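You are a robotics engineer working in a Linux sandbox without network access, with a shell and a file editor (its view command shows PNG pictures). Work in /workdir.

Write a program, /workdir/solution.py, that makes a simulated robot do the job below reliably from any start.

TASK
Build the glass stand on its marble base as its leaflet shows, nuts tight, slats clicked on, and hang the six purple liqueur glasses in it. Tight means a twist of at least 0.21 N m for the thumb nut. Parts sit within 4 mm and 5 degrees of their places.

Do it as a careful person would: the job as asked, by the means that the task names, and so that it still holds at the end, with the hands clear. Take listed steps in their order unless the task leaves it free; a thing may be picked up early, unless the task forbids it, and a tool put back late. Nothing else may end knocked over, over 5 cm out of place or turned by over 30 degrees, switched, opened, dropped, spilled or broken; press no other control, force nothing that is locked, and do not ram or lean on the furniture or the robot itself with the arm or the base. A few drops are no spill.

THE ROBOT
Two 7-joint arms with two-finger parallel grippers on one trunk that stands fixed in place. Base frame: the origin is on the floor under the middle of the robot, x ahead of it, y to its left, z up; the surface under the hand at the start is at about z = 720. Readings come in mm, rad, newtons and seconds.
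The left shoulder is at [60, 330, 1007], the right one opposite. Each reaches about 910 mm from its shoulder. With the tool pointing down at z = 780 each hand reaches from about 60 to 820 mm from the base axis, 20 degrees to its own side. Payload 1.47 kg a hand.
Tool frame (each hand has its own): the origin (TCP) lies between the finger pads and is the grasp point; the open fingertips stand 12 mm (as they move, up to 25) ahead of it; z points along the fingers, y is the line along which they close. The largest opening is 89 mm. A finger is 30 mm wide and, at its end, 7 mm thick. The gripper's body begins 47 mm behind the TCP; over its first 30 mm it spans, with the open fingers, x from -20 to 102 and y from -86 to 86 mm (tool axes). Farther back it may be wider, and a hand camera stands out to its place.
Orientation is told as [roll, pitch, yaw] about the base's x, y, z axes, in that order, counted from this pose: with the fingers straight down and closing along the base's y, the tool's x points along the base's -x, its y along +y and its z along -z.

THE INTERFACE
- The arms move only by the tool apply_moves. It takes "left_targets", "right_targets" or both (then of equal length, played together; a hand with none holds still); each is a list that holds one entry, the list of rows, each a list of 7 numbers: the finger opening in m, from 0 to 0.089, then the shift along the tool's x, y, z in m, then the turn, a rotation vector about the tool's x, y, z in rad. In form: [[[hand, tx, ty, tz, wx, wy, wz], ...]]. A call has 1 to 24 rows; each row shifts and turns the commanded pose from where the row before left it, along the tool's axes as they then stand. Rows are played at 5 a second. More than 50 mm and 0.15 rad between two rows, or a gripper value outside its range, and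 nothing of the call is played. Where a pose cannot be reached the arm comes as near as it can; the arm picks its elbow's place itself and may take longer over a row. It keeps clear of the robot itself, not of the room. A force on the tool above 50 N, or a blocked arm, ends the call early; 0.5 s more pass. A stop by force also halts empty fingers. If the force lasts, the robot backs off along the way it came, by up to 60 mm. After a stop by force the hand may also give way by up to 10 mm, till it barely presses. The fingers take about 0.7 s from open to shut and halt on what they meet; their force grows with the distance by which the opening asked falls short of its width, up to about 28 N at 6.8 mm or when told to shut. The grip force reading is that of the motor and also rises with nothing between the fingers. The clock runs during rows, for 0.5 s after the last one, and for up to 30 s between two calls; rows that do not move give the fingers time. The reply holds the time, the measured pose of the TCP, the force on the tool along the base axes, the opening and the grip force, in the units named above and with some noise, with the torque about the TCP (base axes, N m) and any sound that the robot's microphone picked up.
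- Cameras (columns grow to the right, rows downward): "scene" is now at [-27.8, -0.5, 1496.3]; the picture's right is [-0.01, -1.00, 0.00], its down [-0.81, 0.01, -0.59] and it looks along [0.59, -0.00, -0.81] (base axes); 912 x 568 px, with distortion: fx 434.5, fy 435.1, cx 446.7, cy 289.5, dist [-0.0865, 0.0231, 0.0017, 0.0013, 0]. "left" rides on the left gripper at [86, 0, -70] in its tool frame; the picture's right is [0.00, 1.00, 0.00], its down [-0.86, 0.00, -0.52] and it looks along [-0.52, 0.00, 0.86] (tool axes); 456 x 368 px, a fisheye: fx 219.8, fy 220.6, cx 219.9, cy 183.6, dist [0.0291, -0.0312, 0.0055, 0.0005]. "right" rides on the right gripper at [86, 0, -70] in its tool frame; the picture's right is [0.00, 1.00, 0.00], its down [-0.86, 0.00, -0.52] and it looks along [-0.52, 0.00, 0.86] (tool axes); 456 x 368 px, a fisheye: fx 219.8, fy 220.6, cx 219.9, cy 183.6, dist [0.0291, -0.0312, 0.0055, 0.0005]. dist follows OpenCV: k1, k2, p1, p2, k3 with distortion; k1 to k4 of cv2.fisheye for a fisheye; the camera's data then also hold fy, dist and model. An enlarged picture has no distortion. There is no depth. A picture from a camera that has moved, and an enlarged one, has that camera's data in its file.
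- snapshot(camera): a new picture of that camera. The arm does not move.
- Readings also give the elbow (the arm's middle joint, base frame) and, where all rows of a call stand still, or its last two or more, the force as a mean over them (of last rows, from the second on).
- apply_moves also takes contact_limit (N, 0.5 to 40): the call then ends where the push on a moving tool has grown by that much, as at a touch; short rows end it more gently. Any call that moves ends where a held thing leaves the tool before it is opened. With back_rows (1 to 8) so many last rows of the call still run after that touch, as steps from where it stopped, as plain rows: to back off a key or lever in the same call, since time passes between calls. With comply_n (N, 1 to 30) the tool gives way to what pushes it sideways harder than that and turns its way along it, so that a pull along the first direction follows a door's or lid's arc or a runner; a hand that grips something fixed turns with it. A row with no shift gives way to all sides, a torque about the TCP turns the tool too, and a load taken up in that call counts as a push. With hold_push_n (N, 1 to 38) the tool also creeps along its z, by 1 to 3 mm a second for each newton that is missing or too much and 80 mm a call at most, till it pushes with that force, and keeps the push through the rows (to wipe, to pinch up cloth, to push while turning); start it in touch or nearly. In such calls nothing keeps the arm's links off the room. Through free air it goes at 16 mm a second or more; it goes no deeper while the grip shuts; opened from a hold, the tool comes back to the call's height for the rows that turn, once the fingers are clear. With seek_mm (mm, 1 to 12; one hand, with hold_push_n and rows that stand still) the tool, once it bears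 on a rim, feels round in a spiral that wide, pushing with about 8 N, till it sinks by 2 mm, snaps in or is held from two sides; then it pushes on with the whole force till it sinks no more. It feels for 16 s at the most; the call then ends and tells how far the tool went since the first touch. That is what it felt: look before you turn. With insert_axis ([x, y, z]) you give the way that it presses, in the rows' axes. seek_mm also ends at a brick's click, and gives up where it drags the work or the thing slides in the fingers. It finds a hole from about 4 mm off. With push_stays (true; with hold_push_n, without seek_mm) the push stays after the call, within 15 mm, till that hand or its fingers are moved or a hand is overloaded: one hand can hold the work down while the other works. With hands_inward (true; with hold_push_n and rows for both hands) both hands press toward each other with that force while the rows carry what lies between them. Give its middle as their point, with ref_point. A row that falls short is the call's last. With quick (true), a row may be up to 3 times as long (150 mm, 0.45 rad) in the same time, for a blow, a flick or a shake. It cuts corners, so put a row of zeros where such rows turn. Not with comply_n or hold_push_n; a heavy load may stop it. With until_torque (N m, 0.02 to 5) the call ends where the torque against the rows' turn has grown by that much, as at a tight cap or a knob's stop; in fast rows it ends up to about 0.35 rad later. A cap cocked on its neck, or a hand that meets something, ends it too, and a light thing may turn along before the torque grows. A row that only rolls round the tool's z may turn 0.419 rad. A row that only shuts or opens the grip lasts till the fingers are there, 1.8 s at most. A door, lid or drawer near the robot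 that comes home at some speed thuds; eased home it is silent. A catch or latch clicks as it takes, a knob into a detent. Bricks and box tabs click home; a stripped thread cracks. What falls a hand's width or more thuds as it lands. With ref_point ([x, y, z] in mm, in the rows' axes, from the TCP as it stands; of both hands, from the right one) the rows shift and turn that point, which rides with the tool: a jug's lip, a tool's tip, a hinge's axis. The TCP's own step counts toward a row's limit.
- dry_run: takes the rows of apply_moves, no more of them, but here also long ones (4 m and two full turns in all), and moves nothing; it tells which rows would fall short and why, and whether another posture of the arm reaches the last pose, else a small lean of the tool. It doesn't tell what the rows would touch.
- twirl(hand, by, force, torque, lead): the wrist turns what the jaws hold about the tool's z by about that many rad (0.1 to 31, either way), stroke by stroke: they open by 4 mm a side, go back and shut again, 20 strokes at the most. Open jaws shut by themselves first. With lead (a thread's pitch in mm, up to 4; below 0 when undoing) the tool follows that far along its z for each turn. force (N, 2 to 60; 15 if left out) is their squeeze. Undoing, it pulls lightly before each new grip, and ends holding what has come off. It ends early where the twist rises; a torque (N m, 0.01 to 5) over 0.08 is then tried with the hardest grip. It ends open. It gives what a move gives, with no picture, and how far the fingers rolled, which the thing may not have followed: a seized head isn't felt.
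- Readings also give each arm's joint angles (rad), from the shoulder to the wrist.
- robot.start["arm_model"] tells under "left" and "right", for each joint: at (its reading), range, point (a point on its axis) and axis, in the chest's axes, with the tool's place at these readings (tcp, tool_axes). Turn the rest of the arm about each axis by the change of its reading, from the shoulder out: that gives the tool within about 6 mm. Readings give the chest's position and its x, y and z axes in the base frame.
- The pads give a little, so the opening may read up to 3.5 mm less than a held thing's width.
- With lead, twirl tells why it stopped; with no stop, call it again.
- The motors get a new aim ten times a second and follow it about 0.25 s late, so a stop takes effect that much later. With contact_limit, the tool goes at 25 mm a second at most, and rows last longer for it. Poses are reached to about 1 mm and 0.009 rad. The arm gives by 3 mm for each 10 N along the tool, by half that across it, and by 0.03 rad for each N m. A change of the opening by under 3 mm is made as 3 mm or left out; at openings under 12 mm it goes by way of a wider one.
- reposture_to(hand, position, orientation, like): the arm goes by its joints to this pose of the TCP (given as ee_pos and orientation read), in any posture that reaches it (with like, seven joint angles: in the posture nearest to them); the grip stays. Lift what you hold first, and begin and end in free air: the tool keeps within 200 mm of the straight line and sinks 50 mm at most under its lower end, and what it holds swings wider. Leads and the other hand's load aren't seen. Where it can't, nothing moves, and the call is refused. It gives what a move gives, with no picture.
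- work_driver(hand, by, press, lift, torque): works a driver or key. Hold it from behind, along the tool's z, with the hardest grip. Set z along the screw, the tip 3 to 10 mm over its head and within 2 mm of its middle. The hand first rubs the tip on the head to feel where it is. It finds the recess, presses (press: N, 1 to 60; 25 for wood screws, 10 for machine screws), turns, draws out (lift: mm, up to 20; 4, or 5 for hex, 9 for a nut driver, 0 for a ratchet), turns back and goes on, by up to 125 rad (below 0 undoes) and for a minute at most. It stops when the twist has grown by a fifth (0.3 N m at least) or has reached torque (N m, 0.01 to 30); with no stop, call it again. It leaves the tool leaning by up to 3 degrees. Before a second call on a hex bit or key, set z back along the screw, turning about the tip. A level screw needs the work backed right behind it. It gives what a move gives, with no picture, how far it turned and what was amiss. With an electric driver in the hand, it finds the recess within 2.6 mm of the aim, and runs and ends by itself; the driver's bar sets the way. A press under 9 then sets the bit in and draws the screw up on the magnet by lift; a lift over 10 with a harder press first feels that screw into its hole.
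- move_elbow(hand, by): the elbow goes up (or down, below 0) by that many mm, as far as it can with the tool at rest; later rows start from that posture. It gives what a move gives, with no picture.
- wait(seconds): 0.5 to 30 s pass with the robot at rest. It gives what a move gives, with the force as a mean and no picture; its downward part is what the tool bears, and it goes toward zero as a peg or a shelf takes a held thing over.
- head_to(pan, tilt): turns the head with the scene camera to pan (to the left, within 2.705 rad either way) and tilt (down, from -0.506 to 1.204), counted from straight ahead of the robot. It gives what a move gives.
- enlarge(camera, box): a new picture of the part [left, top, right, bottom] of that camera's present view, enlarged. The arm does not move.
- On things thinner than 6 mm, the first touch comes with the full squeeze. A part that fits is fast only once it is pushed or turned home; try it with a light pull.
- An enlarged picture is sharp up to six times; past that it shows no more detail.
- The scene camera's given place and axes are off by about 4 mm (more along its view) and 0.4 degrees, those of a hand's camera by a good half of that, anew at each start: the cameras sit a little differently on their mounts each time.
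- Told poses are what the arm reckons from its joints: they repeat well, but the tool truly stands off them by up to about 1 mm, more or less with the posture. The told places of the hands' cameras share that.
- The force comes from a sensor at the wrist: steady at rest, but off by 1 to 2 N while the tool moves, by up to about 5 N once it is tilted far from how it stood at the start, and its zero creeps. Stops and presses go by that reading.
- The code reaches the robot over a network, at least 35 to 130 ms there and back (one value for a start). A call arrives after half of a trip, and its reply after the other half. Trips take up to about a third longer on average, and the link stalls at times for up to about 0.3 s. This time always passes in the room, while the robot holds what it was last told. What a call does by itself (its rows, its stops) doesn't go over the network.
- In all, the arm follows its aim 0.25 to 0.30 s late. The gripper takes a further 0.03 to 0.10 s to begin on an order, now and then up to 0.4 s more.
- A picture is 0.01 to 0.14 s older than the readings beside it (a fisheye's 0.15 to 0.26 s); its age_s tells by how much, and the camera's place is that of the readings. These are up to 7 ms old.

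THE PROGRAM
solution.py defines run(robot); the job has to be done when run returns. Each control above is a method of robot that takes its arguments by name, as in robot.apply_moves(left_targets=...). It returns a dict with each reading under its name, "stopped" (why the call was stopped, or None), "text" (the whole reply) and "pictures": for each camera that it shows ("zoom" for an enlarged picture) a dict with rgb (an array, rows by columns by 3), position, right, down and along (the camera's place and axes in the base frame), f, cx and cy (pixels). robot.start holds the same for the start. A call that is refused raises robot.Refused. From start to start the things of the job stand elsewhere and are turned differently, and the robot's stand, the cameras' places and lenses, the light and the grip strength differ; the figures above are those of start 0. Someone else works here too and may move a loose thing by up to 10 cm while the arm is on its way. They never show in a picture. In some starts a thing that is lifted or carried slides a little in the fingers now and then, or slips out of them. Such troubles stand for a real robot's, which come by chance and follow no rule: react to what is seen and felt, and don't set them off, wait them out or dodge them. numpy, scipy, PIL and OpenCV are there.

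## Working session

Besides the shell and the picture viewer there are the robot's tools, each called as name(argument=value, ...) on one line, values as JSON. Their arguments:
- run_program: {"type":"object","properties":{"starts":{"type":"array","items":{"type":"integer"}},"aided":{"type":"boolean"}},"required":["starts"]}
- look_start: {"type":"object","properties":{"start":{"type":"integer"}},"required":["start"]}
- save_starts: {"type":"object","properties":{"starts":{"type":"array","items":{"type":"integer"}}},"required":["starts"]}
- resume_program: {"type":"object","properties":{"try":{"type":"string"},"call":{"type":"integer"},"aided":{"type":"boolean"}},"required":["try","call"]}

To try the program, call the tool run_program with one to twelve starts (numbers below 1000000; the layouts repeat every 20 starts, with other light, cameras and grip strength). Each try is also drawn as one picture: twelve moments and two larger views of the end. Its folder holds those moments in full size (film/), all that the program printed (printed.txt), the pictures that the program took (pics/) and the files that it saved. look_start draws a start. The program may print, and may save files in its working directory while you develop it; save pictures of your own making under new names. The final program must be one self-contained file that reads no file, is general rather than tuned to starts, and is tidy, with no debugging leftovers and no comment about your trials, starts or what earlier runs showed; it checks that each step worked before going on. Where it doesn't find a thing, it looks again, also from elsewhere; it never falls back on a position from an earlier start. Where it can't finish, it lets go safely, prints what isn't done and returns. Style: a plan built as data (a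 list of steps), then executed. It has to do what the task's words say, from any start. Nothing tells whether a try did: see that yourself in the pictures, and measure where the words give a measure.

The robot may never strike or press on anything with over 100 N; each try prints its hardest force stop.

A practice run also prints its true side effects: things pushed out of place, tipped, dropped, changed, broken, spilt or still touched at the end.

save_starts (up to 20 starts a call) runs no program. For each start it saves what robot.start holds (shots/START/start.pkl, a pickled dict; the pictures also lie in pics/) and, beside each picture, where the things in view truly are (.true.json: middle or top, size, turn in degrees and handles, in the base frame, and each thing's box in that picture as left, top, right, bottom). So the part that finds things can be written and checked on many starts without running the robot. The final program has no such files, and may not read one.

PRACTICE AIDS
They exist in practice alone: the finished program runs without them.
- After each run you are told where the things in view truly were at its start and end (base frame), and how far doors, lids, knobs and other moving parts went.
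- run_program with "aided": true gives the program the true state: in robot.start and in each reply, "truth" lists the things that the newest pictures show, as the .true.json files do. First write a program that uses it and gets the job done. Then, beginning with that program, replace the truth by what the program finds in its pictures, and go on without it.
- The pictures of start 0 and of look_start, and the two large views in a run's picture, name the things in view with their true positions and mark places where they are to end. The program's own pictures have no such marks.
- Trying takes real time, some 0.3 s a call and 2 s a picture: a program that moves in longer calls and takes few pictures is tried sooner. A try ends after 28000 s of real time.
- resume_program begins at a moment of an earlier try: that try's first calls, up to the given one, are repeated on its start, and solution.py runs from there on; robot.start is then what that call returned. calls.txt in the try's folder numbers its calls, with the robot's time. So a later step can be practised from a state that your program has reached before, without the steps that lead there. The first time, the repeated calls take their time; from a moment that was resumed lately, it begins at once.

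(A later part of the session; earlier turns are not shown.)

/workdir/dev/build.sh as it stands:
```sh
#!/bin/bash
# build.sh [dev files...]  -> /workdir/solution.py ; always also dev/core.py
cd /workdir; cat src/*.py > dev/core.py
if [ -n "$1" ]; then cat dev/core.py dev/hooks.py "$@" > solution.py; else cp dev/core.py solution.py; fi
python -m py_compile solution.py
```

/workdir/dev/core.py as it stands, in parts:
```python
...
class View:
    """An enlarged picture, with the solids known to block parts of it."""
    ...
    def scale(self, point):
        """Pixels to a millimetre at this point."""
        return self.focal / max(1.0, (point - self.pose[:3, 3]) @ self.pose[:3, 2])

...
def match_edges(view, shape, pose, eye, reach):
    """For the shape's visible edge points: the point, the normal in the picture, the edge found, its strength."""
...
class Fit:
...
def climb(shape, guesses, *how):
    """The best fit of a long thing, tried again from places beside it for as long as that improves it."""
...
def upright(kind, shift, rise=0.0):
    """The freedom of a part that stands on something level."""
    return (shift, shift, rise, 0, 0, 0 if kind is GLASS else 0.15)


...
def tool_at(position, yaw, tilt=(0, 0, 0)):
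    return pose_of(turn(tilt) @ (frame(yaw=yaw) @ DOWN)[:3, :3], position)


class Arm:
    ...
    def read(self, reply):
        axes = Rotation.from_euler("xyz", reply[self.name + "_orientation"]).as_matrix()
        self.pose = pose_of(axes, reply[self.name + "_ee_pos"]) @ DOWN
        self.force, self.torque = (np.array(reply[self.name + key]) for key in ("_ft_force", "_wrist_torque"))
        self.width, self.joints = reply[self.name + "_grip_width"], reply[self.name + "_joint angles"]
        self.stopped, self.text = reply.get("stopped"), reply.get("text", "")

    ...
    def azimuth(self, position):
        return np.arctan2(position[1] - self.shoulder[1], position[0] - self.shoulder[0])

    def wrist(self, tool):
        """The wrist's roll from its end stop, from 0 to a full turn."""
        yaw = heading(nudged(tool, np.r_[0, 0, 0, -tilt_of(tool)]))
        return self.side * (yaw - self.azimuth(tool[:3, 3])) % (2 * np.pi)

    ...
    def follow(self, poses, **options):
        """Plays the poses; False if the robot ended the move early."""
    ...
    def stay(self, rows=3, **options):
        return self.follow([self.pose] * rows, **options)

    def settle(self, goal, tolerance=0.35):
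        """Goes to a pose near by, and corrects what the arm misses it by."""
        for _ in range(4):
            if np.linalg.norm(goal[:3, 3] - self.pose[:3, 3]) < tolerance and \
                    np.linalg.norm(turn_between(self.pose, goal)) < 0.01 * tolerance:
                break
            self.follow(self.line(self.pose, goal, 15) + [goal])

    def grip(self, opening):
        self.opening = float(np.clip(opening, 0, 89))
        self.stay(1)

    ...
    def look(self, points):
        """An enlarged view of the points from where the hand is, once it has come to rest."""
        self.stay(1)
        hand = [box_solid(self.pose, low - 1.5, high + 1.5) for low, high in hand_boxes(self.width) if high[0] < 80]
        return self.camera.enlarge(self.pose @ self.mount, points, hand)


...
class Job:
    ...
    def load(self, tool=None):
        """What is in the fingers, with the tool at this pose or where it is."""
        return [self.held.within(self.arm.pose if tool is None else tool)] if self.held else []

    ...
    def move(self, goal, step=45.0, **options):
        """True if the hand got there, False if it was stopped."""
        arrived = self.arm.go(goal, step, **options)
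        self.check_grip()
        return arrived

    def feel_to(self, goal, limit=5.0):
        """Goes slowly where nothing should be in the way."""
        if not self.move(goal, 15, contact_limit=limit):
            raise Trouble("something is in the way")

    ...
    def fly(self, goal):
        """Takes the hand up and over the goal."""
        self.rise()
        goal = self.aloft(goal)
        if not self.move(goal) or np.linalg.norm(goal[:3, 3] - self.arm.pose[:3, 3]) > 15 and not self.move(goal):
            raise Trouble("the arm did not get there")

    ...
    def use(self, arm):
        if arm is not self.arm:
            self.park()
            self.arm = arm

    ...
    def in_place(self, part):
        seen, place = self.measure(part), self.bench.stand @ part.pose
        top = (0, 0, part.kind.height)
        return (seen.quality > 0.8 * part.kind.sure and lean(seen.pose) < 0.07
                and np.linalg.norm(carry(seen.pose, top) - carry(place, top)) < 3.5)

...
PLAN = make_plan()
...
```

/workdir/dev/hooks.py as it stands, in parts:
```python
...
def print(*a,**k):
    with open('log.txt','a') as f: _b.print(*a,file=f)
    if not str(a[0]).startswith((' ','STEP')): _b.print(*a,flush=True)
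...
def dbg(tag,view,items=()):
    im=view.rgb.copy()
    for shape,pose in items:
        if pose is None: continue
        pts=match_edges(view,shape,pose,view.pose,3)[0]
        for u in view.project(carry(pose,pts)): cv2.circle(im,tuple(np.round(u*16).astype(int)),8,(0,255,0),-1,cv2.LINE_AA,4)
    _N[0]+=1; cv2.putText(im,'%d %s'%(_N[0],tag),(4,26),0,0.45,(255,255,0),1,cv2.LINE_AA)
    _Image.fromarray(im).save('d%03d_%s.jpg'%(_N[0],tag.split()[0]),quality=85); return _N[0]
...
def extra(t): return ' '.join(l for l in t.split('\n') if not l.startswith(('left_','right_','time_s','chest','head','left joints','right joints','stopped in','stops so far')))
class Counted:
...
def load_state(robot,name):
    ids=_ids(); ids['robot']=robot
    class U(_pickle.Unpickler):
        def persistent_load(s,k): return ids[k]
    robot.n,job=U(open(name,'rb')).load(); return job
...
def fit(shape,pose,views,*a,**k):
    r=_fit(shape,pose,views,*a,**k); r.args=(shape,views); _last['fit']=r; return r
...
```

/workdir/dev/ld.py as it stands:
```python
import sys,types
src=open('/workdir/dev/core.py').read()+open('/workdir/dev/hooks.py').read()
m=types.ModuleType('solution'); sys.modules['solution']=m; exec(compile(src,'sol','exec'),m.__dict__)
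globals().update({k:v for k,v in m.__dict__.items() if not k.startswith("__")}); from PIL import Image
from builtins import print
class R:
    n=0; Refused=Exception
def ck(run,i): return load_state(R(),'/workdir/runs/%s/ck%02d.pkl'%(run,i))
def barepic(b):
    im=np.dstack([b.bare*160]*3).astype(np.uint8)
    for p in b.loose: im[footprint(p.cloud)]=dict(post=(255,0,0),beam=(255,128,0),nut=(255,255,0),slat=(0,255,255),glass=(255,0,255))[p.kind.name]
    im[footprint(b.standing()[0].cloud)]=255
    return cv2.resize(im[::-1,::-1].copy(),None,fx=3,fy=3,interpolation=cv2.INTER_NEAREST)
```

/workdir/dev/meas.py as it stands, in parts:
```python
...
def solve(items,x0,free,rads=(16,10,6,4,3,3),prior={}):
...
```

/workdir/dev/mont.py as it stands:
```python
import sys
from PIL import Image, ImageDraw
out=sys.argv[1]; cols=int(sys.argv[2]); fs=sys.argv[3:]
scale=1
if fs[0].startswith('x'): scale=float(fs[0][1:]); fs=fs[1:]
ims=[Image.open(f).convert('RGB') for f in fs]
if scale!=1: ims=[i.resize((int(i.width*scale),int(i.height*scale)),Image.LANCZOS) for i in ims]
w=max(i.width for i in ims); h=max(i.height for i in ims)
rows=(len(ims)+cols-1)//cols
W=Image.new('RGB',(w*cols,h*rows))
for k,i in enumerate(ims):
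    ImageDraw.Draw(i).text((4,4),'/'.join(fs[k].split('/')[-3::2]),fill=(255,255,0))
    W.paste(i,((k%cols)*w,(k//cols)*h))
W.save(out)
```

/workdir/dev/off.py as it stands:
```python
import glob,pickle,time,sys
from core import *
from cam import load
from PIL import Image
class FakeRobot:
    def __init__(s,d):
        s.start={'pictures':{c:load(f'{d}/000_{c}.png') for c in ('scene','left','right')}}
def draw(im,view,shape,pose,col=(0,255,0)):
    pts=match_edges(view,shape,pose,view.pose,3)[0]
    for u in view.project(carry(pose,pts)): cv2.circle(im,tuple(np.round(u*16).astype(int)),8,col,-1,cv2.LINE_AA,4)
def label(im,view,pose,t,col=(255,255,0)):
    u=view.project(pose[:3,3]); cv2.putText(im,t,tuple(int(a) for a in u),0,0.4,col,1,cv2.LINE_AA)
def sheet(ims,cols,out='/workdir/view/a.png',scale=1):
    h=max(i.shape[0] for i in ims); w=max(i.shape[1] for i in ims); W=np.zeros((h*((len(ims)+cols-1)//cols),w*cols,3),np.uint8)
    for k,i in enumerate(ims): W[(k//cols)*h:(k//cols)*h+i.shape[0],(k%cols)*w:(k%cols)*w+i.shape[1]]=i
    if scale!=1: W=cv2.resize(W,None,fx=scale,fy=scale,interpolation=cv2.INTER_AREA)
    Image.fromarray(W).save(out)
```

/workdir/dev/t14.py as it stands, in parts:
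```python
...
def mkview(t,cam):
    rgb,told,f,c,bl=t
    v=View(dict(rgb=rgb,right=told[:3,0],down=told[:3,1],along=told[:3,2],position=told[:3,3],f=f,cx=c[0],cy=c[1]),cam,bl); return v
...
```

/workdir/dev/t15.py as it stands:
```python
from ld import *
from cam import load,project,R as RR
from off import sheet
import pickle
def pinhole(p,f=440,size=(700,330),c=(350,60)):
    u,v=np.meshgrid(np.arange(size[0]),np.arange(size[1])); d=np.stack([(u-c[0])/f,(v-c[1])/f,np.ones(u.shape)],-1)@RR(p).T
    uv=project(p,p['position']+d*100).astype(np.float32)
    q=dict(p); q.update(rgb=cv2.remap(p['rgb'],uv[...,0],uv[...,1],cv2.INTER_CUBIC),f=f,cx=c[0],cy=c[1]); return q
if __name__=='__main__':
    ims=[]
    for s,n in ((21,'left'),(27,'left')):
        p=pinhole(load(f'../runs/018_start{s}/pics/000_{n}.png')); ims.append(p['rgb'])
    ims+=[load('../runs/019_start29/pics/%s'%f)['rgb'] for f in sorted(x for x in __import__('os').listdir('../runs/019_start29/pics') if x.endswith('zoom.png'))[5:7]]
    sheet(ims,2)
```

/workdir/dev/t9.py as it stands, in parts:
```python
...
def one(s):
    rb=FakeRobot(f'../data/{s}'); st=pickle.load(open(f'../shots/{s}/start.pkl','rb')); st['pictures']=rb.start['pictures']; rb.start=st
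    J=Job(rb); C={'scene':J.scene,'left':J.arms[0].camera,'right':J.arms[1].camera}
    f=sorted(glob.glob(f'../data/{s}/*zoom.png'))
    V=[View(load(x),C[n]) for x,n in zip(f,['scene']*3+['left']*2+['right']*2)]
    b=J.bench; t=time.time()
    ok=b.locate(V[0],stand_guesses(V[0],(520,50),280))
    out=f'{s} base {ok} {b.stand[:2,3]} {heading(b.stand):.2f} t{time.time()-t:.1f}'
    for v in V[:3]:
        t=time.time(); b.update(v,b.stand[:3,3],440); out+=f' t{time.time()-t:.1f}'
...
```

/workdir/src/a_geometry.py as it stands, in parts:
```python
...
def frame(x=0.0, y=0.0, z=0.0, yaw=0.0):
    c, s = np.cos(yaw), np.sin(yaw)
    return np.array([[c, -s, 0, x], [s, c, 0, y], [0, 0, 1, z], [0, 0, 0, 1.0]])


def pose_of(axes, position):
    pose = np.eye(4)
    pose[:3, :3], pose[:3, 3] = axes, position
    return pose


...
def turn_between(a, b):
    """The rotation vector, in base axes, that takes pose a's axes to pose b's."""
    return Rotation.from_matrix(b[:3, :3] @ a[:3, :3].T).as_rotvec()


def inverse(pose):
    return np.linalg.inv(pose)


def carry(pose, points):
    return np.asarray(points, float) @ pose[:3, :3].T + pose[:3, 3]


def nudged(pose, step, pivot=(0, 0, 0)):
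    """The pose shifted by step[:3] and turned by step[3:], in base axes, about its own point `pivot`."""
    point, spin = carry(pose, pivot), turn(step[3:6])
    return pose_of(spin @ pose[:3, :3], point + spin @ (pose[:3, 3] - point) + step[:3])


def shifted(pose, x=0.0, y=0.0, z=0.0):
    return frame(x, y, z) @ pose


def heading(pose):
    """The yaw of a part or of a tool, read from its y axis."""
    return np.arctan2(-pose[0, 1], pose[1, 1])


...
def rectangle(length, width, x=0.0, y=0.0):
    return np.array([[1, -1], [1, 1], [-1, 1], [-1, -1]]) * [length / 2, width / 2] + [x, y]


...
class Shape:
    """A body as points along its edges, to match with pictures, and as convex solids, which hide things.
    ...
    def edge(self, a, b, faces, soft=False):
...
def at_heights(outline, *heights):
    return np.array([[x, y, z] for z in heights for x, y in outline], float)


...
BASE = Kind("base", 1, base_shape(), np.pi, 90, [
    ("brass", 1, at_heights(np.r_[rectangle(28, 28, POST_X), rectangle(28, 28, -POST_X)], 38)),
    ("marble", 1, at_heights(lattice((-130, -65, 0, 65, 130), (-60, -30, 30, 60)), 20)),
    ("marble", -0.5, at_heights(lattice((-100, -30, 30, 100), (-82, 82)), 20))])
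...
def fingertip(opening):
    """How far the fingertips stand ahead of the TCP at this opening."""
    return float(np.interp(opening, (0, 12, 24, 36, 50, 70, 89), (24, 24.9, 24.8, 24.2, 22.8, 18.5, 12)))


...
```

View /workdir/view/a.png

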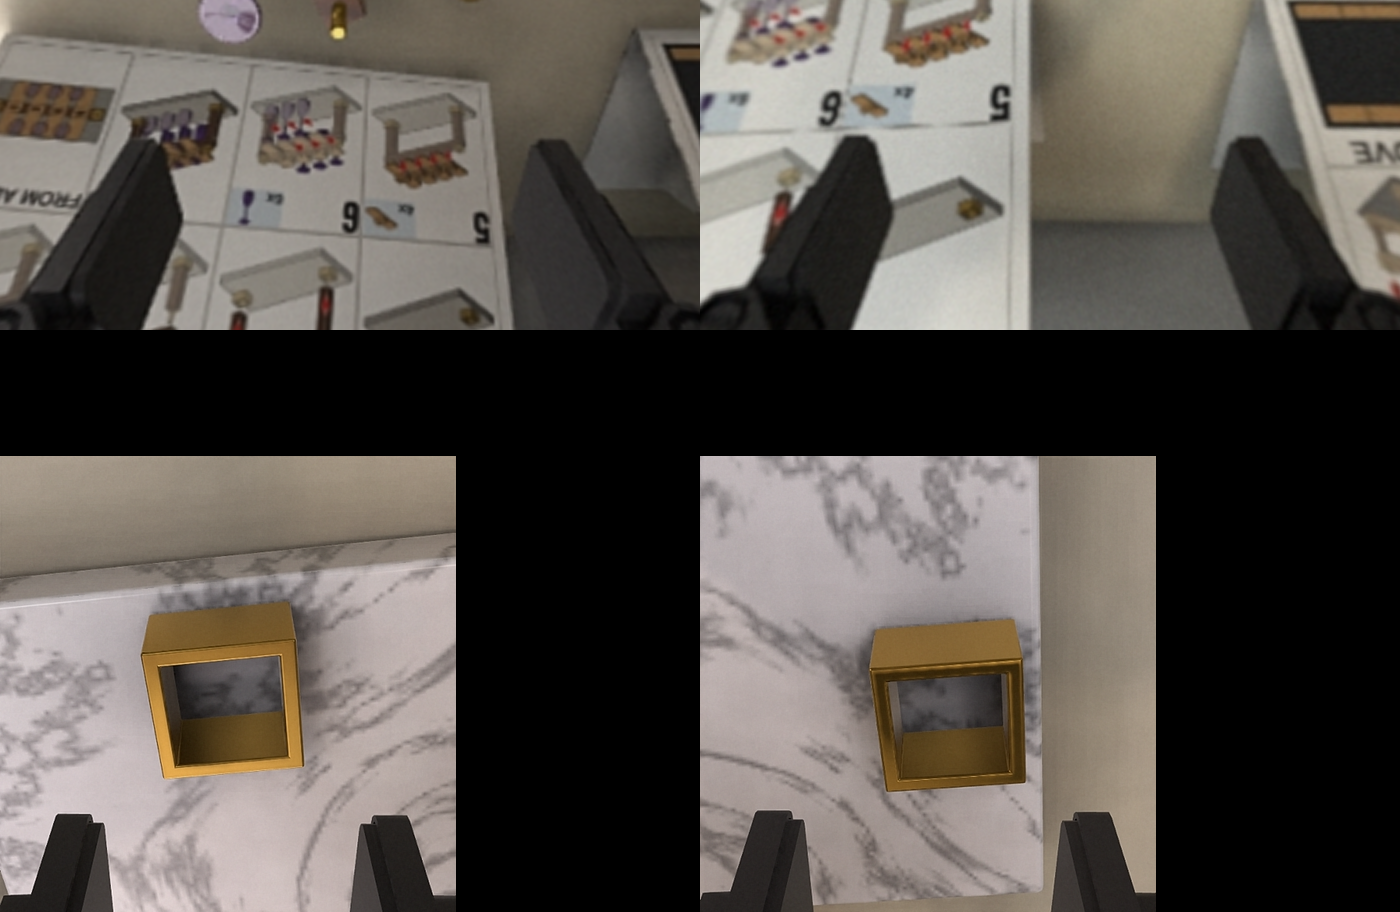

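```bash
cd /workdir/dev; cat > t16.py <<'E'
from t15 import *
from t14 import one,NS,Pool
def fingers(op):
    s=Shape(); t=fingertip(op); h=op/2
    for g in (1,-1):
        up=[[1,0,0]]*2
        s.edge((12,g*h,t),(-12,g*h,t),up); s.edge((15,g*(h+2),t-1),(15,g*(h+6),t-1),up); s.edge((-15,g*h,t-4),(-15,g*h,t-20),up)
    return s
def ff(d,n,rot=np.zeros(3),show=None):
    p=pinhole(load(f'{d}/pics/000_{n}.png')); cam=NS(correction=nudged(np.eye(4),np.r_[0,0,0,rot])); v=View(p,cam)
    c=np.array([[0,1,0],[-.857,0,-.515],[-.515,0,.857]]).T; mount=pose_of(c,(86,0,-70)); tool=v.told@inverse(mount)
    sh=fingers(88.9)
    for se in (4,1.5): r=fit(sh,tool,[v],[0]*6,se,camera_freedom=[3,3,5,0,0,.004])
    return np.r_[cam.correction[:3,3],turn_between(np.eye(4),cam.correction)[2]*1000,r.quality]
if __name__=='__main__':
    R=Pool(2).map(one,[(s,n) for s in (21,23,24,25,26,27,28,30) for n in ('left','right')]); D=[]
    for s,n,o,_ in R:
        f=ff(f'../runs/018_start{s}',n,o[0][3:6]/1000*[0,1,0]); print(s,n[0],o[0][:6],f,f[:3]-o[0][:3]); D.append(f[:3]-o[0][:3])
    print(np.mean(D,0),np.std(D,0))
    F=np.array([ff(f'../shots/{s}',n) for s in range(20) for n in ('left','right')]); print(np.mean(F,0),np.median(F,0),np.std(F,0)); print(np.sort(F[:,2]))
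E
time python t16.py
```

```text
21 l [ 1.42 -0.7  -2.16 -5.24 -1.7  -1.71] [ 1.16  0.48  2.06 -0.56  0.78] [-0.26  1.18  4.22]
21 r [-1.32  0.65  0.48 -2.26  0.57  0.83] [-2.02  1.62  2.94 -0.14  0.96] [-0.69  0.97  2.46]
23 l [ 1.81 -0.69 -1.51 -2.1   3.26  0.99] [1.55 0.18 2.85 0.39 0.95] [-0.27  0.87  4.35]
23 r [-0.49  1.84 -4.39 -5.02 -1.07 -0.53] [-0.82  3.   -2.4  -2.04  0.94] [-0.33  1.16  1.98]
24 l [ 0.54  0.95 -0.51 -5.93 -0.23 -0.21] [-0.01  1.81  3.34  0.89  0.91] [-0.55  0.86  3.85]
24 r [ 3.1  -0.97  0.06 -4.76 -1.23 -2.11] [2.15 0.38 2.52 0.23 0.99] [-0.95  1.35  2.46]
25 l [ 1.03  0.48 -1.53 -4.38  0.54 -0.76] [ 1.08  1.08  2.84 -1.31  0.94] [0.05 0.61 4.37]
25 r [ 1.95 -0.31  1.09 -4.87  0.15 -1.39] [ 1.41  0.72  3.39 -0.88  0.98] [-0.53  1.03  2.3 ]
26 l [-1.35  0.71  0.67 -5.38  1.99  2.15] [-1.54  1.67  4.77  1.19  0.97] [-0.19  0.97  4.1 ]
26 r [ 0.24  0.24 -0.55  0.13  1.4   1.11] [-0.21  0.5   2.13  0.96  0.97] [-0.45  0.26  2.67]
27 l [-0.35 -0.02 -6.89 -1.36 -1.24 -0.93] [-0.25  0.46 -2.03 -2.41  1.  ] [0.1  0.48 4.86]
27 r [ 1.43  2.29  1.93 -0.76 -2.9  -2.48] [ 0.75  2.69  4.46 -1.18  1.  ] [-0.68  0.4   2.54]
28 l [ 1.12  0.87 -1.55 -2.07 -0.13 -0.48] [0.87 1.54 2.7  0.03 0.98] [-0.25  0.67  4.25]
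28 r [-1.9   0.08 -0.68 -7.14 -0.19  0.91] [-2.51  1.27  1.62  1.14  0.96] [-0.62  1.2   2.3 ]
30 l [-1.09  1.2  -4.94 -3.21 -0.66 -0.06] [-1.4   1.62 -0.52  2.48  0.95] [-0.31  0.42  4.43]
30 r [ 2.17 -2.04 -4.69 -1.57 -2.53 -2.68] [ 1.83 -1.18 -1.81 -1.67  0.96] [-0.34  0.86  2.88]
[-0.39  0.83  3.38] [0.27 0.32 0.96]
[ 0.28  0.94  1.56 -0.01  0.92] [0.27 1.16 1.39 0.06 0.96] [1.31 1.46 2.48 1.74 0.12]
[-2.39 -1.94 -1.68 -1.44 -1.38 -1.36 -1.16 -0.95 -0.58 -0.52 -0.34 -0.24 -0.22 -0.1  -0.07  0.04  0.25  0.72  1.08  1.37  1.42  1.46  1.56  1.58  2.41  2.58  2.72  2.73
  3.08  3.12  3.99  4.11  4.55  4.66  4.67  5.39  5.44  5.55  6.    6.44]
real	0m13.655s
user	0m22.602s
sys	0m0.438s
```

```bash
cd /workdir/dev; cat > t17.py <<'E'
from t16 import *
import glob
for n in ('left','right'):
    F=np.array([ff(f'../shots/{s}',n) for s in range(20)]+[ff(f'../runs/018_start{s}',n) for s in (21,23,24,25,26,27,28,30)]); print(n,np.mean(F,0),np.std(F,0))
    T=np.array([np.array(pickle.load(open(f,'rb'))[n][1]) for f in sorted(glob.glob('../runs/018_start*/cal.pkl'))]); print(T[:,:,0].ravel(),T.mean(0))
    print([ (load(f'../shots/{s}/pics/000_{n}.png')['f']) for s in range(8)])
E
python t17.py; cat ../runs/019_start29/pics/000_left.json; echo; cat ../runs/019_start29/pics/010_zoom.json
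```

```text
left [ 0.25  0.45  1.15 -0.3   0.9 ] [1.26 1.27 2.36 1.61 0.13]
[720.5 720.6 720.1 720.5 720.8 720.3 720.1 720.  720.6 720.3 720.6 720.7 720.9 720.7 720.3 720.4] [[720.49 720.41   3.74]
 [720.44 720.44   2.91]]
[219.8, 219.8, 219.8, 219.8, 219.8, 219.8, 219.8, 219.8]
right [0.2  1.54 2.12 0.16 0.96] [1.39 1.19 2.35 1.68 0.03]
[720.6 720.6 720.7 720.7 720.3 720.4 720.7 720.7 720.3 719.9 720.5 720.5 720.4 720.1 720.5 720.4] [[720.5  720.49   3.25]
 [720.41 720.4    3.49]]
[219.8, 219.8, 219.8, 219.8, 219.8, 219.8, 219.8, 219.8]
{"position": [346.0, 166.7, 1098.3], "right": [-0.0001, 1.0, 0.0013], "down": [0.8565, -0.0007, 0.5161], "along": [0.5161, 0.0012, -0.8565], "f": 219.8, "cx": 219.9, "cy": 183.6, "fy": 220.6, "dist": [0.0291, -0.0312, 0.0055, 0.0005], "model": "fisheye", "age_s": 0.236}
{"position": [329.5, 15.1, 1008.9], "right": [0.027, 0.9996, 0.0013], "down": [0.8554, -0.0237, 0.5175], "along": [0.5173, -0.0129, -0.8557], "f": 246.0, "cx": 224.6, "cy": 311.7, "age_s": 0.219}
```

```bash
cd /workdir/dev; cat > t18.py <<'E'
from t16 import *
from t14 import mkview
from scipy.optimize import least_squares
def proj(v,X,c):
    pose=v.told@nudged(np.eye(4),c[:6]); l=(X-pose[:3,3])@pose[:3,:3]; xy=l[:,:2]/l[:,2:]; r=np.linalg.norm(xy,axis=1,keepdims=True)+1e-9
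    th=np.arctan(r); xy=xy/r*th*(1+c[6]+c[7]*th**2)*[1,1+c[8]]+c[9:11]; t=np.linalg.norm(xy,axis=1,keepdims=True)
    return xy/t*np.tan(t)*v.focal+v.centre
def gather(a):
    s,n=a; d=pickle.load(open(f'../runs/018_start{s}/cal.pkl','rb'))
    cam=NS(correction=np.eye(4)); V=[mkview(t,cam) for t in d[n][0]]
    pose=climb(BASE.shape,[d['stand']],V[:1],(4,4,4,.005,.005,.03),4).pose; r=Fit(frame(*pose[:2,3],720,heading(pose)),0)
    for search,shift in ((5,2.5),(1.5,1.5)): r=fit(BASE.shape,r.pose,V,upright(BASE,5),search,camera_freedom=[shift,shift,2*shift]+[shift/400]*3)
    M=[]
    for v in V:
        # per view fit so that edges are matched well
        rr=fit(BASE.shape,r.pose,[v],(1,1,2,.002,.002,.003),1)
        pts,nor,found,st=match_edges(v,BASE.shape,rr.pose,v.pose,max(2.5,0.8*v.scale(carry(r.pose,(-118,0,30)))))
        k=st>.5; M.append((NS(told=v.told,focal=v.focal,centre=v.centre),pts[k],nor[k],found[k]))
    return s,n,M,np.r_[r.pose[:2,3],heading(r.pose)],np.r_[cam.correction[:3,3],turn_between(np.eye(4),cam.correction)]
def deform(p,g):
    p=p.copy(); slab=(abs(p[:,1])>69)|(abs(p[:,0])>140); sx=np.sign(p[:,0])*118; q=p[:,:2]-np.c_[sx,0*sx]; hole=abs(q).max(1)<13
    p[~slab,:2]+=(q*np.where(hole,g[3]/12.7,g[2]/15.8)[:,None])[~slab]
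    p[~slab,2]+=g[4]+(p[~slab,2]-20)/20*g[5]; p[slab,0]*=1+g[0]/140.5; p[slab,1]*=1+g[1]/70; p[slab,2]+=g[4]+g[6]
    return p
def resid(M,b,c,g):
    return np.concatenate([((proj(v,carry(frame(b[0],b[1],720,b[2]),deform(p,g)),c)-f)*n).sum(1)/v.focal*400*np.sqrt(min(1,150/len(p))) for v,p,n,f in M])
if __name__=='__main__':
    import os
    if not os.path.exists('cal18.pkl'): pickle.dump(Pool(2).map(gather,[(s,n) for n in ('left','right') for s in (21,23,24,25,26,27,28,30)]),open('cal18.pkl','wb'))
    G=pickle.load(open('cal18.pkl','rb'))
    for name,shared,own in (('none',[],[]),('f shared',[6],[]),('f,k,a,c shared',[6,7,8,9,10],[]),('f own',[],[6])):
        ns=len(shared); no=9+len(own)
        def un(x,i):
            g=x[:7]; c=np.zeros(11); c[shared]=x[7+(i//8)*ns:7+(i//8+1)*ns]/1000; y=x[7+2*ns+i*no:7+2*ns+(i+1)*no]; c[:6]=y[3:9]*[1,1,1,.001,.001,.001]; c[own]=y[9:]/1000
            return y[:3]*[1,1,.001],c,g
        x=np.r_[np.zeros(7+2*ns),np.concatenate([np.r_[r[3]*[1,1,1000],r[4]*[1,1,1,1000,1000,1000],np.zeros(len(own))] for r in G])]
        for it in range(6):
            H=np.zeros((len(x),len(x))); gr=np.zeros(len(x)); tot=[]
            for i,r in enumerate(G):
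                idx=np.r_[0:7,7+(i//8)*ns:7+(i//8+1)*ns,7+2*ns+i*no:7+2*ns+(i+1)*no]; r0=resid(r[2],*un(x,i)); tot.append(r0)
                J=np.array([(resid(r[2],*un(x+0.01*np.eye(len(x))[j],i))-r0)/0.01 for j in idx]).T; w=1/(1+(r0/0.7)**2)
                H[np.ix_(idx,idx)]+=J.T@(J*w[:,None]); gr[idx]+=J.T@(w*r0)
            x-=np.linalg.solve(H+1e-3*np.eye(len(x)),gr)
        print(name,'med res %.3f'%np.median(abs(np.concatenate(tot))),'dims L W so hole top sockh bevel',x[:7],'lens',x[7:7+2*ns])
        C=x[7+2*ns:].reshape(2,8,no)[:,:,3:]; print('   mean',C.mean(1)[0],C.mean(1)[1],'\n   std',C.std(1)[0],C.std(1)[1])
E
time python t18.py
```

```text
none med res 0.130 dims L W so hole top sockh bevel [-0.71 -0.62 -0.08 -0.19  0.35 -0.28 -1.17] lens []
   mean [ 0.05  0.77  0.46  0.18  1.59 -0.59] [ 1.33  0.84  1.85  1.43 -4.45  4.46] 
   std [1.07 0.65 2.25 1.83 5.37 8.11] [1.95 1.22 2.24 1.73 5.09 7.55]
f shared med res 0.128 dims L W so hole top sockh bevel [-0.69 -0.49 -0.08 -0.19  0.34 -0.27 -1.15] lens [-5.82 -7.03]
   mean [ 0.08  0.61  1.55 -0.68  1.5  -0.56] [ 1.34  0.67  3.26  0.56 -4.6   4.82] 
   std [1.06 0.63 2.24 1.8  5.39 8.11] [1.93 1.19 2.23 1.81 5.1  7.67]
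f,k,a,c shared med res 0.126 dims L W so hole top sockh bevel [-0.75 -0.75 -0.14 -0.24  0.37 -0.25 -1.2 ] lens [-2.64 -8.87 -0.16  8.37 15.44 -4.15 -6.21 -1.89  0.27 15.23]
   mean [  0.08   0.81   1.7  -14.98   9.88   0.3 ] [  1.28   0.84   3.53 -13.88  -4.04   4.69] 
   std [1.06 0.62 2.24 1.8  5.35 7.94] [1.92 1.18 2.24 1.86 5.12 7.46]
f own med res 0.127 dims L W so hole top sockh bevel [-0.69 -0.48 -0.08 -0.19  0.34 -0.26 -1.15] lens []
   mean [ 0.08  0.59  1.69 -0.81  1.5  -0.55 -6.51] [ 1.35  0.67  3.27  0.52 -4.61  4.83 -7.19] 
   std [1.05 0.6  2.64 1.98 5.44 8.18 4.73] [1.93 1.18 2.16 1.81 5.1  7.64 1.71]
real	0m16.739s
user	0m24.217s
sys	0m0.211s
```

```bash
cd /workdir/dev; cat > e5.py <<'E'
def run(robot):
    robot=Counted(robot); job=load_state(robot,'/workdir/runs/019_start29/ck07.pkl'); arm=job.arm; b=job.bench
    nut=b.stand@PLAN[7].part.pose; c=nut[:3,3]+[0,0,9+fingertip(28)]; az=arm.azimuth(c)
    def at(w,dz=0): return tool_at(c+[0,0,dz],az+arm.side*w)
    def show(tag): print(tag,'t%.0f'%robot.t,arm.pose[:3,3].round(1),'wr %.3f'%arm.wrist(arm.pose),'F',arm.force,'T',arm.torque,'w',arm.width,(arm.stopped or '')[:70])
    def roll(w0,w1,step,lead=0,**o):
        n=int(np.ceil(abs(w1-w0)/step)); return arm.follow([at(w,-lead*abs(w-w0)/6.283) for w in np.linspace(w0,w1,n+1)[1:]],**o)
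    arm.grip(34); job.feel_to(at(arm.wrist(arm.pose))); tot=0
    for k in range(10):
        roll(arm.wrist(arm.pose),0.4,0.4 if k else 0.14); show('back'); arm.settle(at(0.4),0.7)
        arm.grip(18); show('shut')
        ok=roll(0.4,5.8,0.4 if k<6 else 0.1,1.25,until_torque=0.05); tot+=arm.wrist(arm.pose)-0.4; show('rolled %.2f'%tot)
        if not ok: break
        arm.grip(34)
    arm.stay(3); show('rest')
    for k in range(40):
        if abs(arm.torque[2])>0.33: break
        if arm.wrist(arm.pose)>5.8: arm.grip(34); roll(arm.wrist(arm.pose),2,0.4); arm.grip(18)
        arm.follow([arm.pose@frame(yaw=0.03)]+[arm.pose@frame(yaw=0.03)]*2); show('step')
    arm.grip(34); show('open')
    for k in range(2):
        arm.read(robot.twirl(hand=arm.name,by=1.0,lead=1.25,torque=0.25)); show('twirl'); print(extra(arm.text))
    arm.opening=arm.width; job.move(shifted(arm.pose,z=35),10); job.in_place(PLAN[7].part)
    for a in job.arms[::-1]:
        job.use(a); so=carry(b.stand,(-118,0,260)); job.fly(tool_at(so,a.azimuth(so)+.7*a.side)); a.grip(89)
        v=a.look(carry(a.pose,at_heights(rectangle(30,110),12,-20))); dbg('fingers',v)
E
./build.sh dev/e5.py
```

```text
(no output)
```

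resume_program(try="019_start29", call=195)

```text
start 29: the program ran to its end; ended at 381 s after 63 calls; force stops 0; side effects: none; picture: runs/020_start29/film.png
truly, at the start (base frame, mm): 
truly, at the end (base frame, mm): 
.9 902.9] wr 2.438 F [-0.1 -0.3 -0.1] T [ 0.04 -0.02  0.02] w 28.7 
step t316 [595.8  14.9 902.9] wr 2.466 F [0. 0. 0.] T [0.   0.   0.01] w 28.7 
step t317 [595.8  14.9 902.9] wr 2.496 F [ 0.   0.  -0.1] T [-0.01  0.    0.02] w 28.7 
step t318 [595.8  14.9 902.9] wr 2.528 F [-0.3 -0.2  0. ] T [ 0.02 -0.05  0.02] w 28.7 
step t320 [595.8  14.9 902.9] wr 2.558 F [-0.3 -0.2  0. ] T [ 0.02 -0.04  0.02] w 28.7 
step t321 [595.8  14.9 902.9] wr 2.586 F [-0.2 -0.2  0.1] T [ 0.02 -0.04  0.03] w 28.7 
step t322 [595.8  14.9 902.9] wr 2.619 F [-0.3 -0.4  0. ] T [ 0.03 -0.05  0.02] w 28.7 
step t323 [595.8  14.9 902.9] wr 2.646 F [-0.1 -0.3  0. ] T [ 0.02 -0.03  0.02] w 28.7 
step t324 [595.8  14.9 902.9] wr 2.675 F [-0.1 -0.4  0.1] T [ 0.02 -0.03  0.02] w 28.7 
step t326 [595.8  14.9 902.9] wr 2.708 F [-0.2 -0.3  0.1] T [ 0.01 -0.04  0.02] w 28.7 
step t327 [595.8  14.9 902.9] wr 2.738 F [ 0.  -0.2  0. ] T [ 0.02 -0.01  0.02] w 28.7 
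step t328 [595.8  14.9 902.9] wr 2.766 F [ 0.1 -0.3  0. ] T [0.04 0.   0.03] w 28.7 
step t329 [595.8  14.9 902.9] wr 2.796 F [-0.1 -0.4 -0.1] T [ 0.05 -0.02  0.03] w 28.7 
step t330 [595.8  14.9 902.9] wr 2.829 F [-0.1 -0.1 -0.1] T [ 0.02 -0.03  0.03] w 28.7 
step t331 [595.8  14.9 902.9] wr 2.859 F [-0.2 -0.1  0.1] T [ 0.   -0.04  0.02] w 28.7 
step t333 [595.8  14.9 902.9] wr 2.886 F [-0.1 -0.2  0.1] T [ 0.02 -0.03  0.03] w 28.7 
step t334 [595.8  14.9 902.9] wr 2.919 F [-0.3 -0.3 -0.1] T [ 0.03 -0.06  0.02] w 28.7 
step t335 [595.8  14.9 902.8] wr 2.946 F [-0.1 -0.2 -0.2] T [ 0.02 -0.04  0.02] w 28.7 
step t336 [595.8  14.9 902.8] wr 2.975 F [-0.1 -0.3  0. ] T [ 0.03 -0.03  0.01] w 28.7 
step t337 [595.8  14.9 902.8] wr 3.005 F [-0.1 -0.3  0.1] T [ 0.02 -0.04  0.01] w 28.7 
step t339 [595.8  14.9 902.8] wr 3.036 F [ 0.  -0.3  0.1] T [ 0.02 -0.02  0.02] w 28.7 
step t340 [595.8  14.9 902.8] wr 3.066 F [-0.1 -0.1  0.1] T [ 0.01 -0.03  0.03] w 28.7 
step t341 [595.8  14.9 902.8] wr 3.096 F [ 0.  -0.4 -0.1] T [ 0.05 -0.01  0.02] w 28.7 
step t342 [595.8  14.8 902.8] wr 3.126 F [-0.1 -0.3  0. ] T [ 0.04 -0.02  0.03] w 28.7 
step t343 [595.8  14.8 902.8] wr 3.158 F [-0.1 -0.2  0. ] T [ 0.01 -0.02  0.02] w 28.7 
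open t344 [595.8  14.8 902.8] wr 3.158 F [-0.2 -0.1  0. ] T [-0.01 -0.03  0.  ] w 33.7 
twirl t350 [595.8  14.9 902.6] wr 4.161 F [-0.2 -0.2 -0.1] T [ 0.02 -0.03  0.  ] w 42.3 
fingers rolled: 0.995 strokes: 1
twirl t357 [595.3  14.6 902.5] wr 5.158 F [-0.2 -0.3 -0.1] T [ 0.04 -0.04  0.  ] w 42.8 
fingers rolled: 0.995 strokes: 1
```

save_starts(starts=[100,101,102,103,104,105,106,107,108,109,110,111,112,113,114,115,116,117,118,119])

```text
shots/100: start.pkl, 
shots/101: start.pkl, 
shots/102: start.pkl, 
shots/103: start.pkl, 
shots/104: start.pkl, 
shots/105: start.pkl, 
shots/106: start.pkl, 
shots/107: start.pkl, 
shots/108: start.pkl, 
shots/109: start.pkl, 
shots/110: start.pkl, 
shots/111: start.pkl, 
shots/112: start.pkl, 
shots/113: start.pkl, 
shots/114: start.pkl, 
shots/115: start.pkl, 
shots/116: start.pkl, 
shots/117: start.pkl, 
shots/118: start.pkl, 
shots/119: start.pkl, 
```

save_starts(starts=[120,121,122,123,124,125,126,127,128,129,130,131,132,133,134,135,136,137,138,139])

```text
shots/120: start.pkl, 
shots/121: start.pkl, 
shots/122: start.pkl, 
shots/123: start.pkl, 
shots/124: start.pkl, 
shots/125: start.pkl, 
shots/126: start.pkl, 
shots/127: start.pkl, 
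shots/128: start.pkl, 
shots/129: start.pkl, 
shots/130: start.pkl, 
shots/131: start.pkl, 
shots/132: start.pkl, 
shots/133: start.pkl, 
shots/134: start.pkl, 
shots/135: start.pkl, 
shots/136: start.pkl, 
shots/137: start.pkl, 
shots/138: start.pkl, 
shots/139: start.pkl, 
```

```bash
cd /workdir/dev; head -9 ../runs/020_start29/log.txt | cut -c1-260; cat > t17.py <<'E'
from t16 import *
import glob
def g(a): return ff(*a)
for n in ('left','right'):
    F=np.array(Pool(2).map(g,[(d,n) for d in glob.glob('../shots/*')+[f'../runs/018_start{s}' for s in (21,23,24,25,26,27,28,30)]])); F=F[F[:,4]>.75]; print(n,len(F),np.mean(F,0),np.std(F,0))
print(ff('../runs/019_start29','left'),ff('../runs/019_start29','right'))
E
python t17.py; cd ..; python dev/mont.py view/a.png 2 runs/020_start29/d*fingers.jpg
```

```text
back t290 [595.9  15.6 903.7] wr 0.402 F [-0.2  0.  -0.2] T [ 0.   -0.03 -0.01] w 33.7 
shut t292 [595.8  15.4 903.4] wr 0.402 F [-0.1 -0.2 -0.1] T [ 0.02 -0.02 -0.01] w 28.7 
      #201  unti=0.05 [595.5, 14.8, 903.0] F [-0.1, -0.4, -0.1] w 28.7 | row 6 (right hand): the torque grew by the amount asked | 
rolled 1.56 t294 [595.5  14.8 903. ] wr 1.958 F [-0.1 -0.4 -0.1] T [ 0.08 -0.06 -0.02] w 28.7 stopped in row 6 (right hand): the torque grew by the amount asked; th
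rest t296 [595.5  14.8 903. ] wr 1.960 F [-0.1 -0.2 -0.1] T [ 0.07 -0.01 -0.01] w 28.7 
step t297 [595.6  14.7 903. ] wr 1.986 F [-0.2 -0.5  0. ] T [ 0.02 -0.02  0.  ] w 28.7 
step t298 [595.5  14.8 903. ] wr 2.019 F [-0.1  0.   0. ] T [ 0.02 -0.02  0.01] w 28.7 
step t299 [595.6  14.8 903. ] wr 2.048 F [-0.3  0.1  0.1] T [ 0.   -0.05  0.02] w 28.7 
step t300 [595.7  14.9 903. ] wr 2.076 F [-0.2 -0.2  0. ] T [ 0.03 -0.02  0.02] w 28.7 
left 63 [ 0.46  0.89  1.23 -0.12  0.95] [1.33 1.29 2.59 1.82 0.05]
right 67 [0.34 1.15 1.41 0.21 0.95] [1.41 1.4  2.98 2.07 0.04]
[ 0.   -1.64 -2.68 -2.89  0.92] [-0.98 -1.09  3.82 -1.14  0.94]
```

View /workdir/view/a.png

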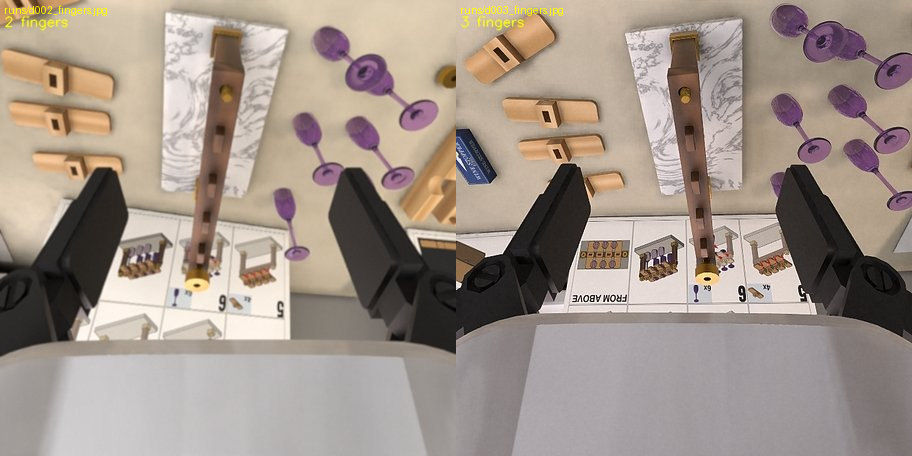

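```bash
cd /workdir/dev; sed -i 's/until_torque=0.05/until_torque=0.1/; s/for k in range(40):/for k in range(25):/; s/    for a in job.arms\[::-1\]:/    for a in []:/' e5.py; sed -i "s/; show('back')//; s/; show('shut')//" e5.py; ./build.sh dev/e5.py
```

```text
(no output)
```

resume_program(try="019_start29", call=195)

```text
start 29: the program crashed; ended at 297 s after 7 calls; force stops 0; side effects: none; picture: runs/023_start29/film.png
truly, at the start (base frame, mm): 
truly, at the end (base frame, mm): 
rolled 5.40 t296 [595.7  14.7 902.6] wr 5.804 F [ 0.6 -0.4  2.9] T [-0.09 -0.17  0.03] w 28.7 
Traceback (most recent call last):
  File "solution.py", line 1567, in run
    roll(arm.wrist(arm.pose),0.4,0.4 if k else 0.14); arm.settle(at(0.4),0.7)
    ~~~~^^^^^^^^^^^^^^^^^^^^^^^^^^^^^^^^^^^^^^^^^^^^
  File "solution.py", line 1564, in roll
    n=int(np.ceil(abs(w1-w0)/step)); return arm.follow([at(w,-lead*abs(w-w0)/6.283) for w in np.linspace(w0,w1,n+1)[1:]],**o)
                                            ~~~~~~~~~~^^^^^^^^^^^^^^^^^^^^^^^^^^^^^^^^^^^^^^^^^^^^^^^^^^^^^^^^^^^^^^^^^^^^^^^
  File "solution.py", line 731, in follow
    self.read(self.robot.apply_moves(**{self.name + "_targets": [rows[first:first + 24]]}, **options))
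              ~~~~~~~~~~~~~~~~~~~~~~^^^^^^^^^^^^^^^^^^^^^^^^^^^^^^^^^^^^^^^^^^^^^^^^^^^^^^^^^^^^^^^^^
  File "solution.py", line 1488, in call
    s.n+=1; r=f(**a); s.t=r.get('time_s',s.t)
              ~^^^^^
Refused: row 1 steps farther than a row can; nothing moved
```

```bash
cd /workdir/dev; python - <<'E'
s=open('e5.py').read()
s=s.replace("return arm.follow([at(w,-lead*abs(w-w0)/6.283) for w in np.linspace(w0,w1,n+1)[1:]],**o)","return arm.follow([arm.pose@frame(z=lead*abs(w)/6.283,yaw=-arm.side*w) for w in np.linspace(0,w1-w0,n+1)[1:]],**o)")
s=s.replace("0.4 if k else 0.14)","0.4)")
open('e5.py','w').write(s)
E
./build.sh dev/e5.py
```

```text
(no output)
```

resume_program(try="019_start29", call=195)

```text
start 29: the program ran to its end; ended at 430 s after 66 calls; force stops 0; side effects: none; picture: runs/024_start29/film.png
truly, at the start (base frame, mm): 
truly, at the end (base frame, mm): 
  15.  902.4] wr 5.798 F [-0.1 -0.8 -0.2] T [-0.04 -0.04  0.  ] w 28.7 
rolled 10.79 t308 [595.5  15.  902.2] wr 5.797 F [-0.1  0.6  0.1] T [ 0.1  -0.1   0.02] w 28.7 
rolled 16.19 t321 [595.7  14.8 902.7] wr 5.797 F [-0.1  0.7  0. ] T [ 0.16 -0.07  0.02] w 28.4 
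rolled 21.59 t333 [595.5  15.2 902.4] wr 5.802 F [-0.5 -0.8  0.1] T [-0.03 -0.02  0.  ] w 28.4 
rolled 26.99 t346 [595.1  15.2 903. ] wr 5.797 F [0.9 0.  0.1] T [ 0.06 -0.13  0.01] w 28.7 
rolled 32.39 t358 [595.9  15.4 902.5] wr 5.800 F [-0.1 -0.5 -0.1] T [ 0.05 -0.03  0.01] w 28.4 
rolled 37.77 t382 [595.9  15.  902.4] wr 5.783 F [-0.2 -0.2 -0.2] T [ 0.05  0.02 -0.03] w 28.1 stopped in row 6 (right hand): the torque grew by the amount asked; th
rest t383 [595.9  15.1 902.3] wr 5.781 F [ 0.  -0.2 -0.1] T [ 0.08  0.   -0.04] w 28.1 
step t385 [595.7  14.4 902.3] wr 5.803 F [-0.2  0.5 -0.2] T [ 0.09 -0.07  0.11] w 28.1 
step t391 [595.4  15.7 902.7] wr 2.035 F [ 0.1 -0.1  0. ] T [ 0.02 -0.02  0.14] w 28.7 
step t392 [595.4  15.7 902.7] wr 2.061 F [-0.1 -0.3 -0.1] T [ 0.04 -0.02  0.12] w 28.4 
step t393 [595.3  15.5 902.6] wr 2.096 F [ 0.1 -0.3 -0.1] T [ 0.05 -0.02  0.06] w 28.4 
step t394 [595.3  15.6 902.6] wr 2.127 F [-0.2 -0.2 -0.2] T [ 0.04 -0.05  0.09] w 28.4 
step t395 [595.3  15.7 902.6] wr 2.155 F [ 0.2 -0.1 -0.3] T [ 0.06 -0.03  0.16] w 28.1 
step t397 [595.3  15.8 902.6] wr 2.182 F [ 0.1  0.  -0.1] T [ 0.02 -0.04  0.18] w 28.1 
step t398 [595.4  15.8 902.6] wr 2.211 F [ 0.1 -0.2 -0.1] T [ 0.04 -0.05  0.2 ] w 28.1 
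step t399 [595.4  15.9 902.6] wr 2.239 F [ 0.1  0.  -0.2] T [ 0.03 -0.06  0.22] w 28.1 
step t401 [595.5  15.6 902.6] wr 2.272 F [ 0.3  1.  -0.2] T [ 0.1  -0.05  0.2 ] w 28.1 
step t402 [595.5  15.3 902.6] wr 2.299 F [0.  0.4 0.1] T [ 0.04 -0.06  0.27] w 28.1 
step t403 [595.5  15.3 902.6] wr 2.327 F [ 0.   0.2 -0.2] T [ 0.01 -0.06  0.29] w 28.1 
step t405 [595.6  15.4 902.6] wr 2.359 F [ 0.1  0.  -0.2] T [ 0.03 -0.04  0.34] w 28.4 
open t406 [595.6  15.4 902.6] wr 2.367 F [-0.3 -0.2 -0.2] T [ 0.02 -0.05  0.  ] w 33.7 
twirl t417 [595.5  15.1 902.7] wr 2.392 F [-0.3 -0.4 -0.2] T [ 0.05 -0.04  0.  ] w 42.8 the twist at the wrist rose to the torque asked for
fingers rolled: 0.017 strokes: 2 stopped: the twist at the wrist rose to the torque asked for
twirl t428 [595.6  15.1 902.7] wr 2.419 F [ 0.4 -0.5 -0.3] T [ 0.03 -0.04  0.01] w 42.8 the twist at the wrist rose to the torque asked for
fingers rolled: 0.017 strokes: 2 stopped: the twist at the wrist rose to the torque asked for
```

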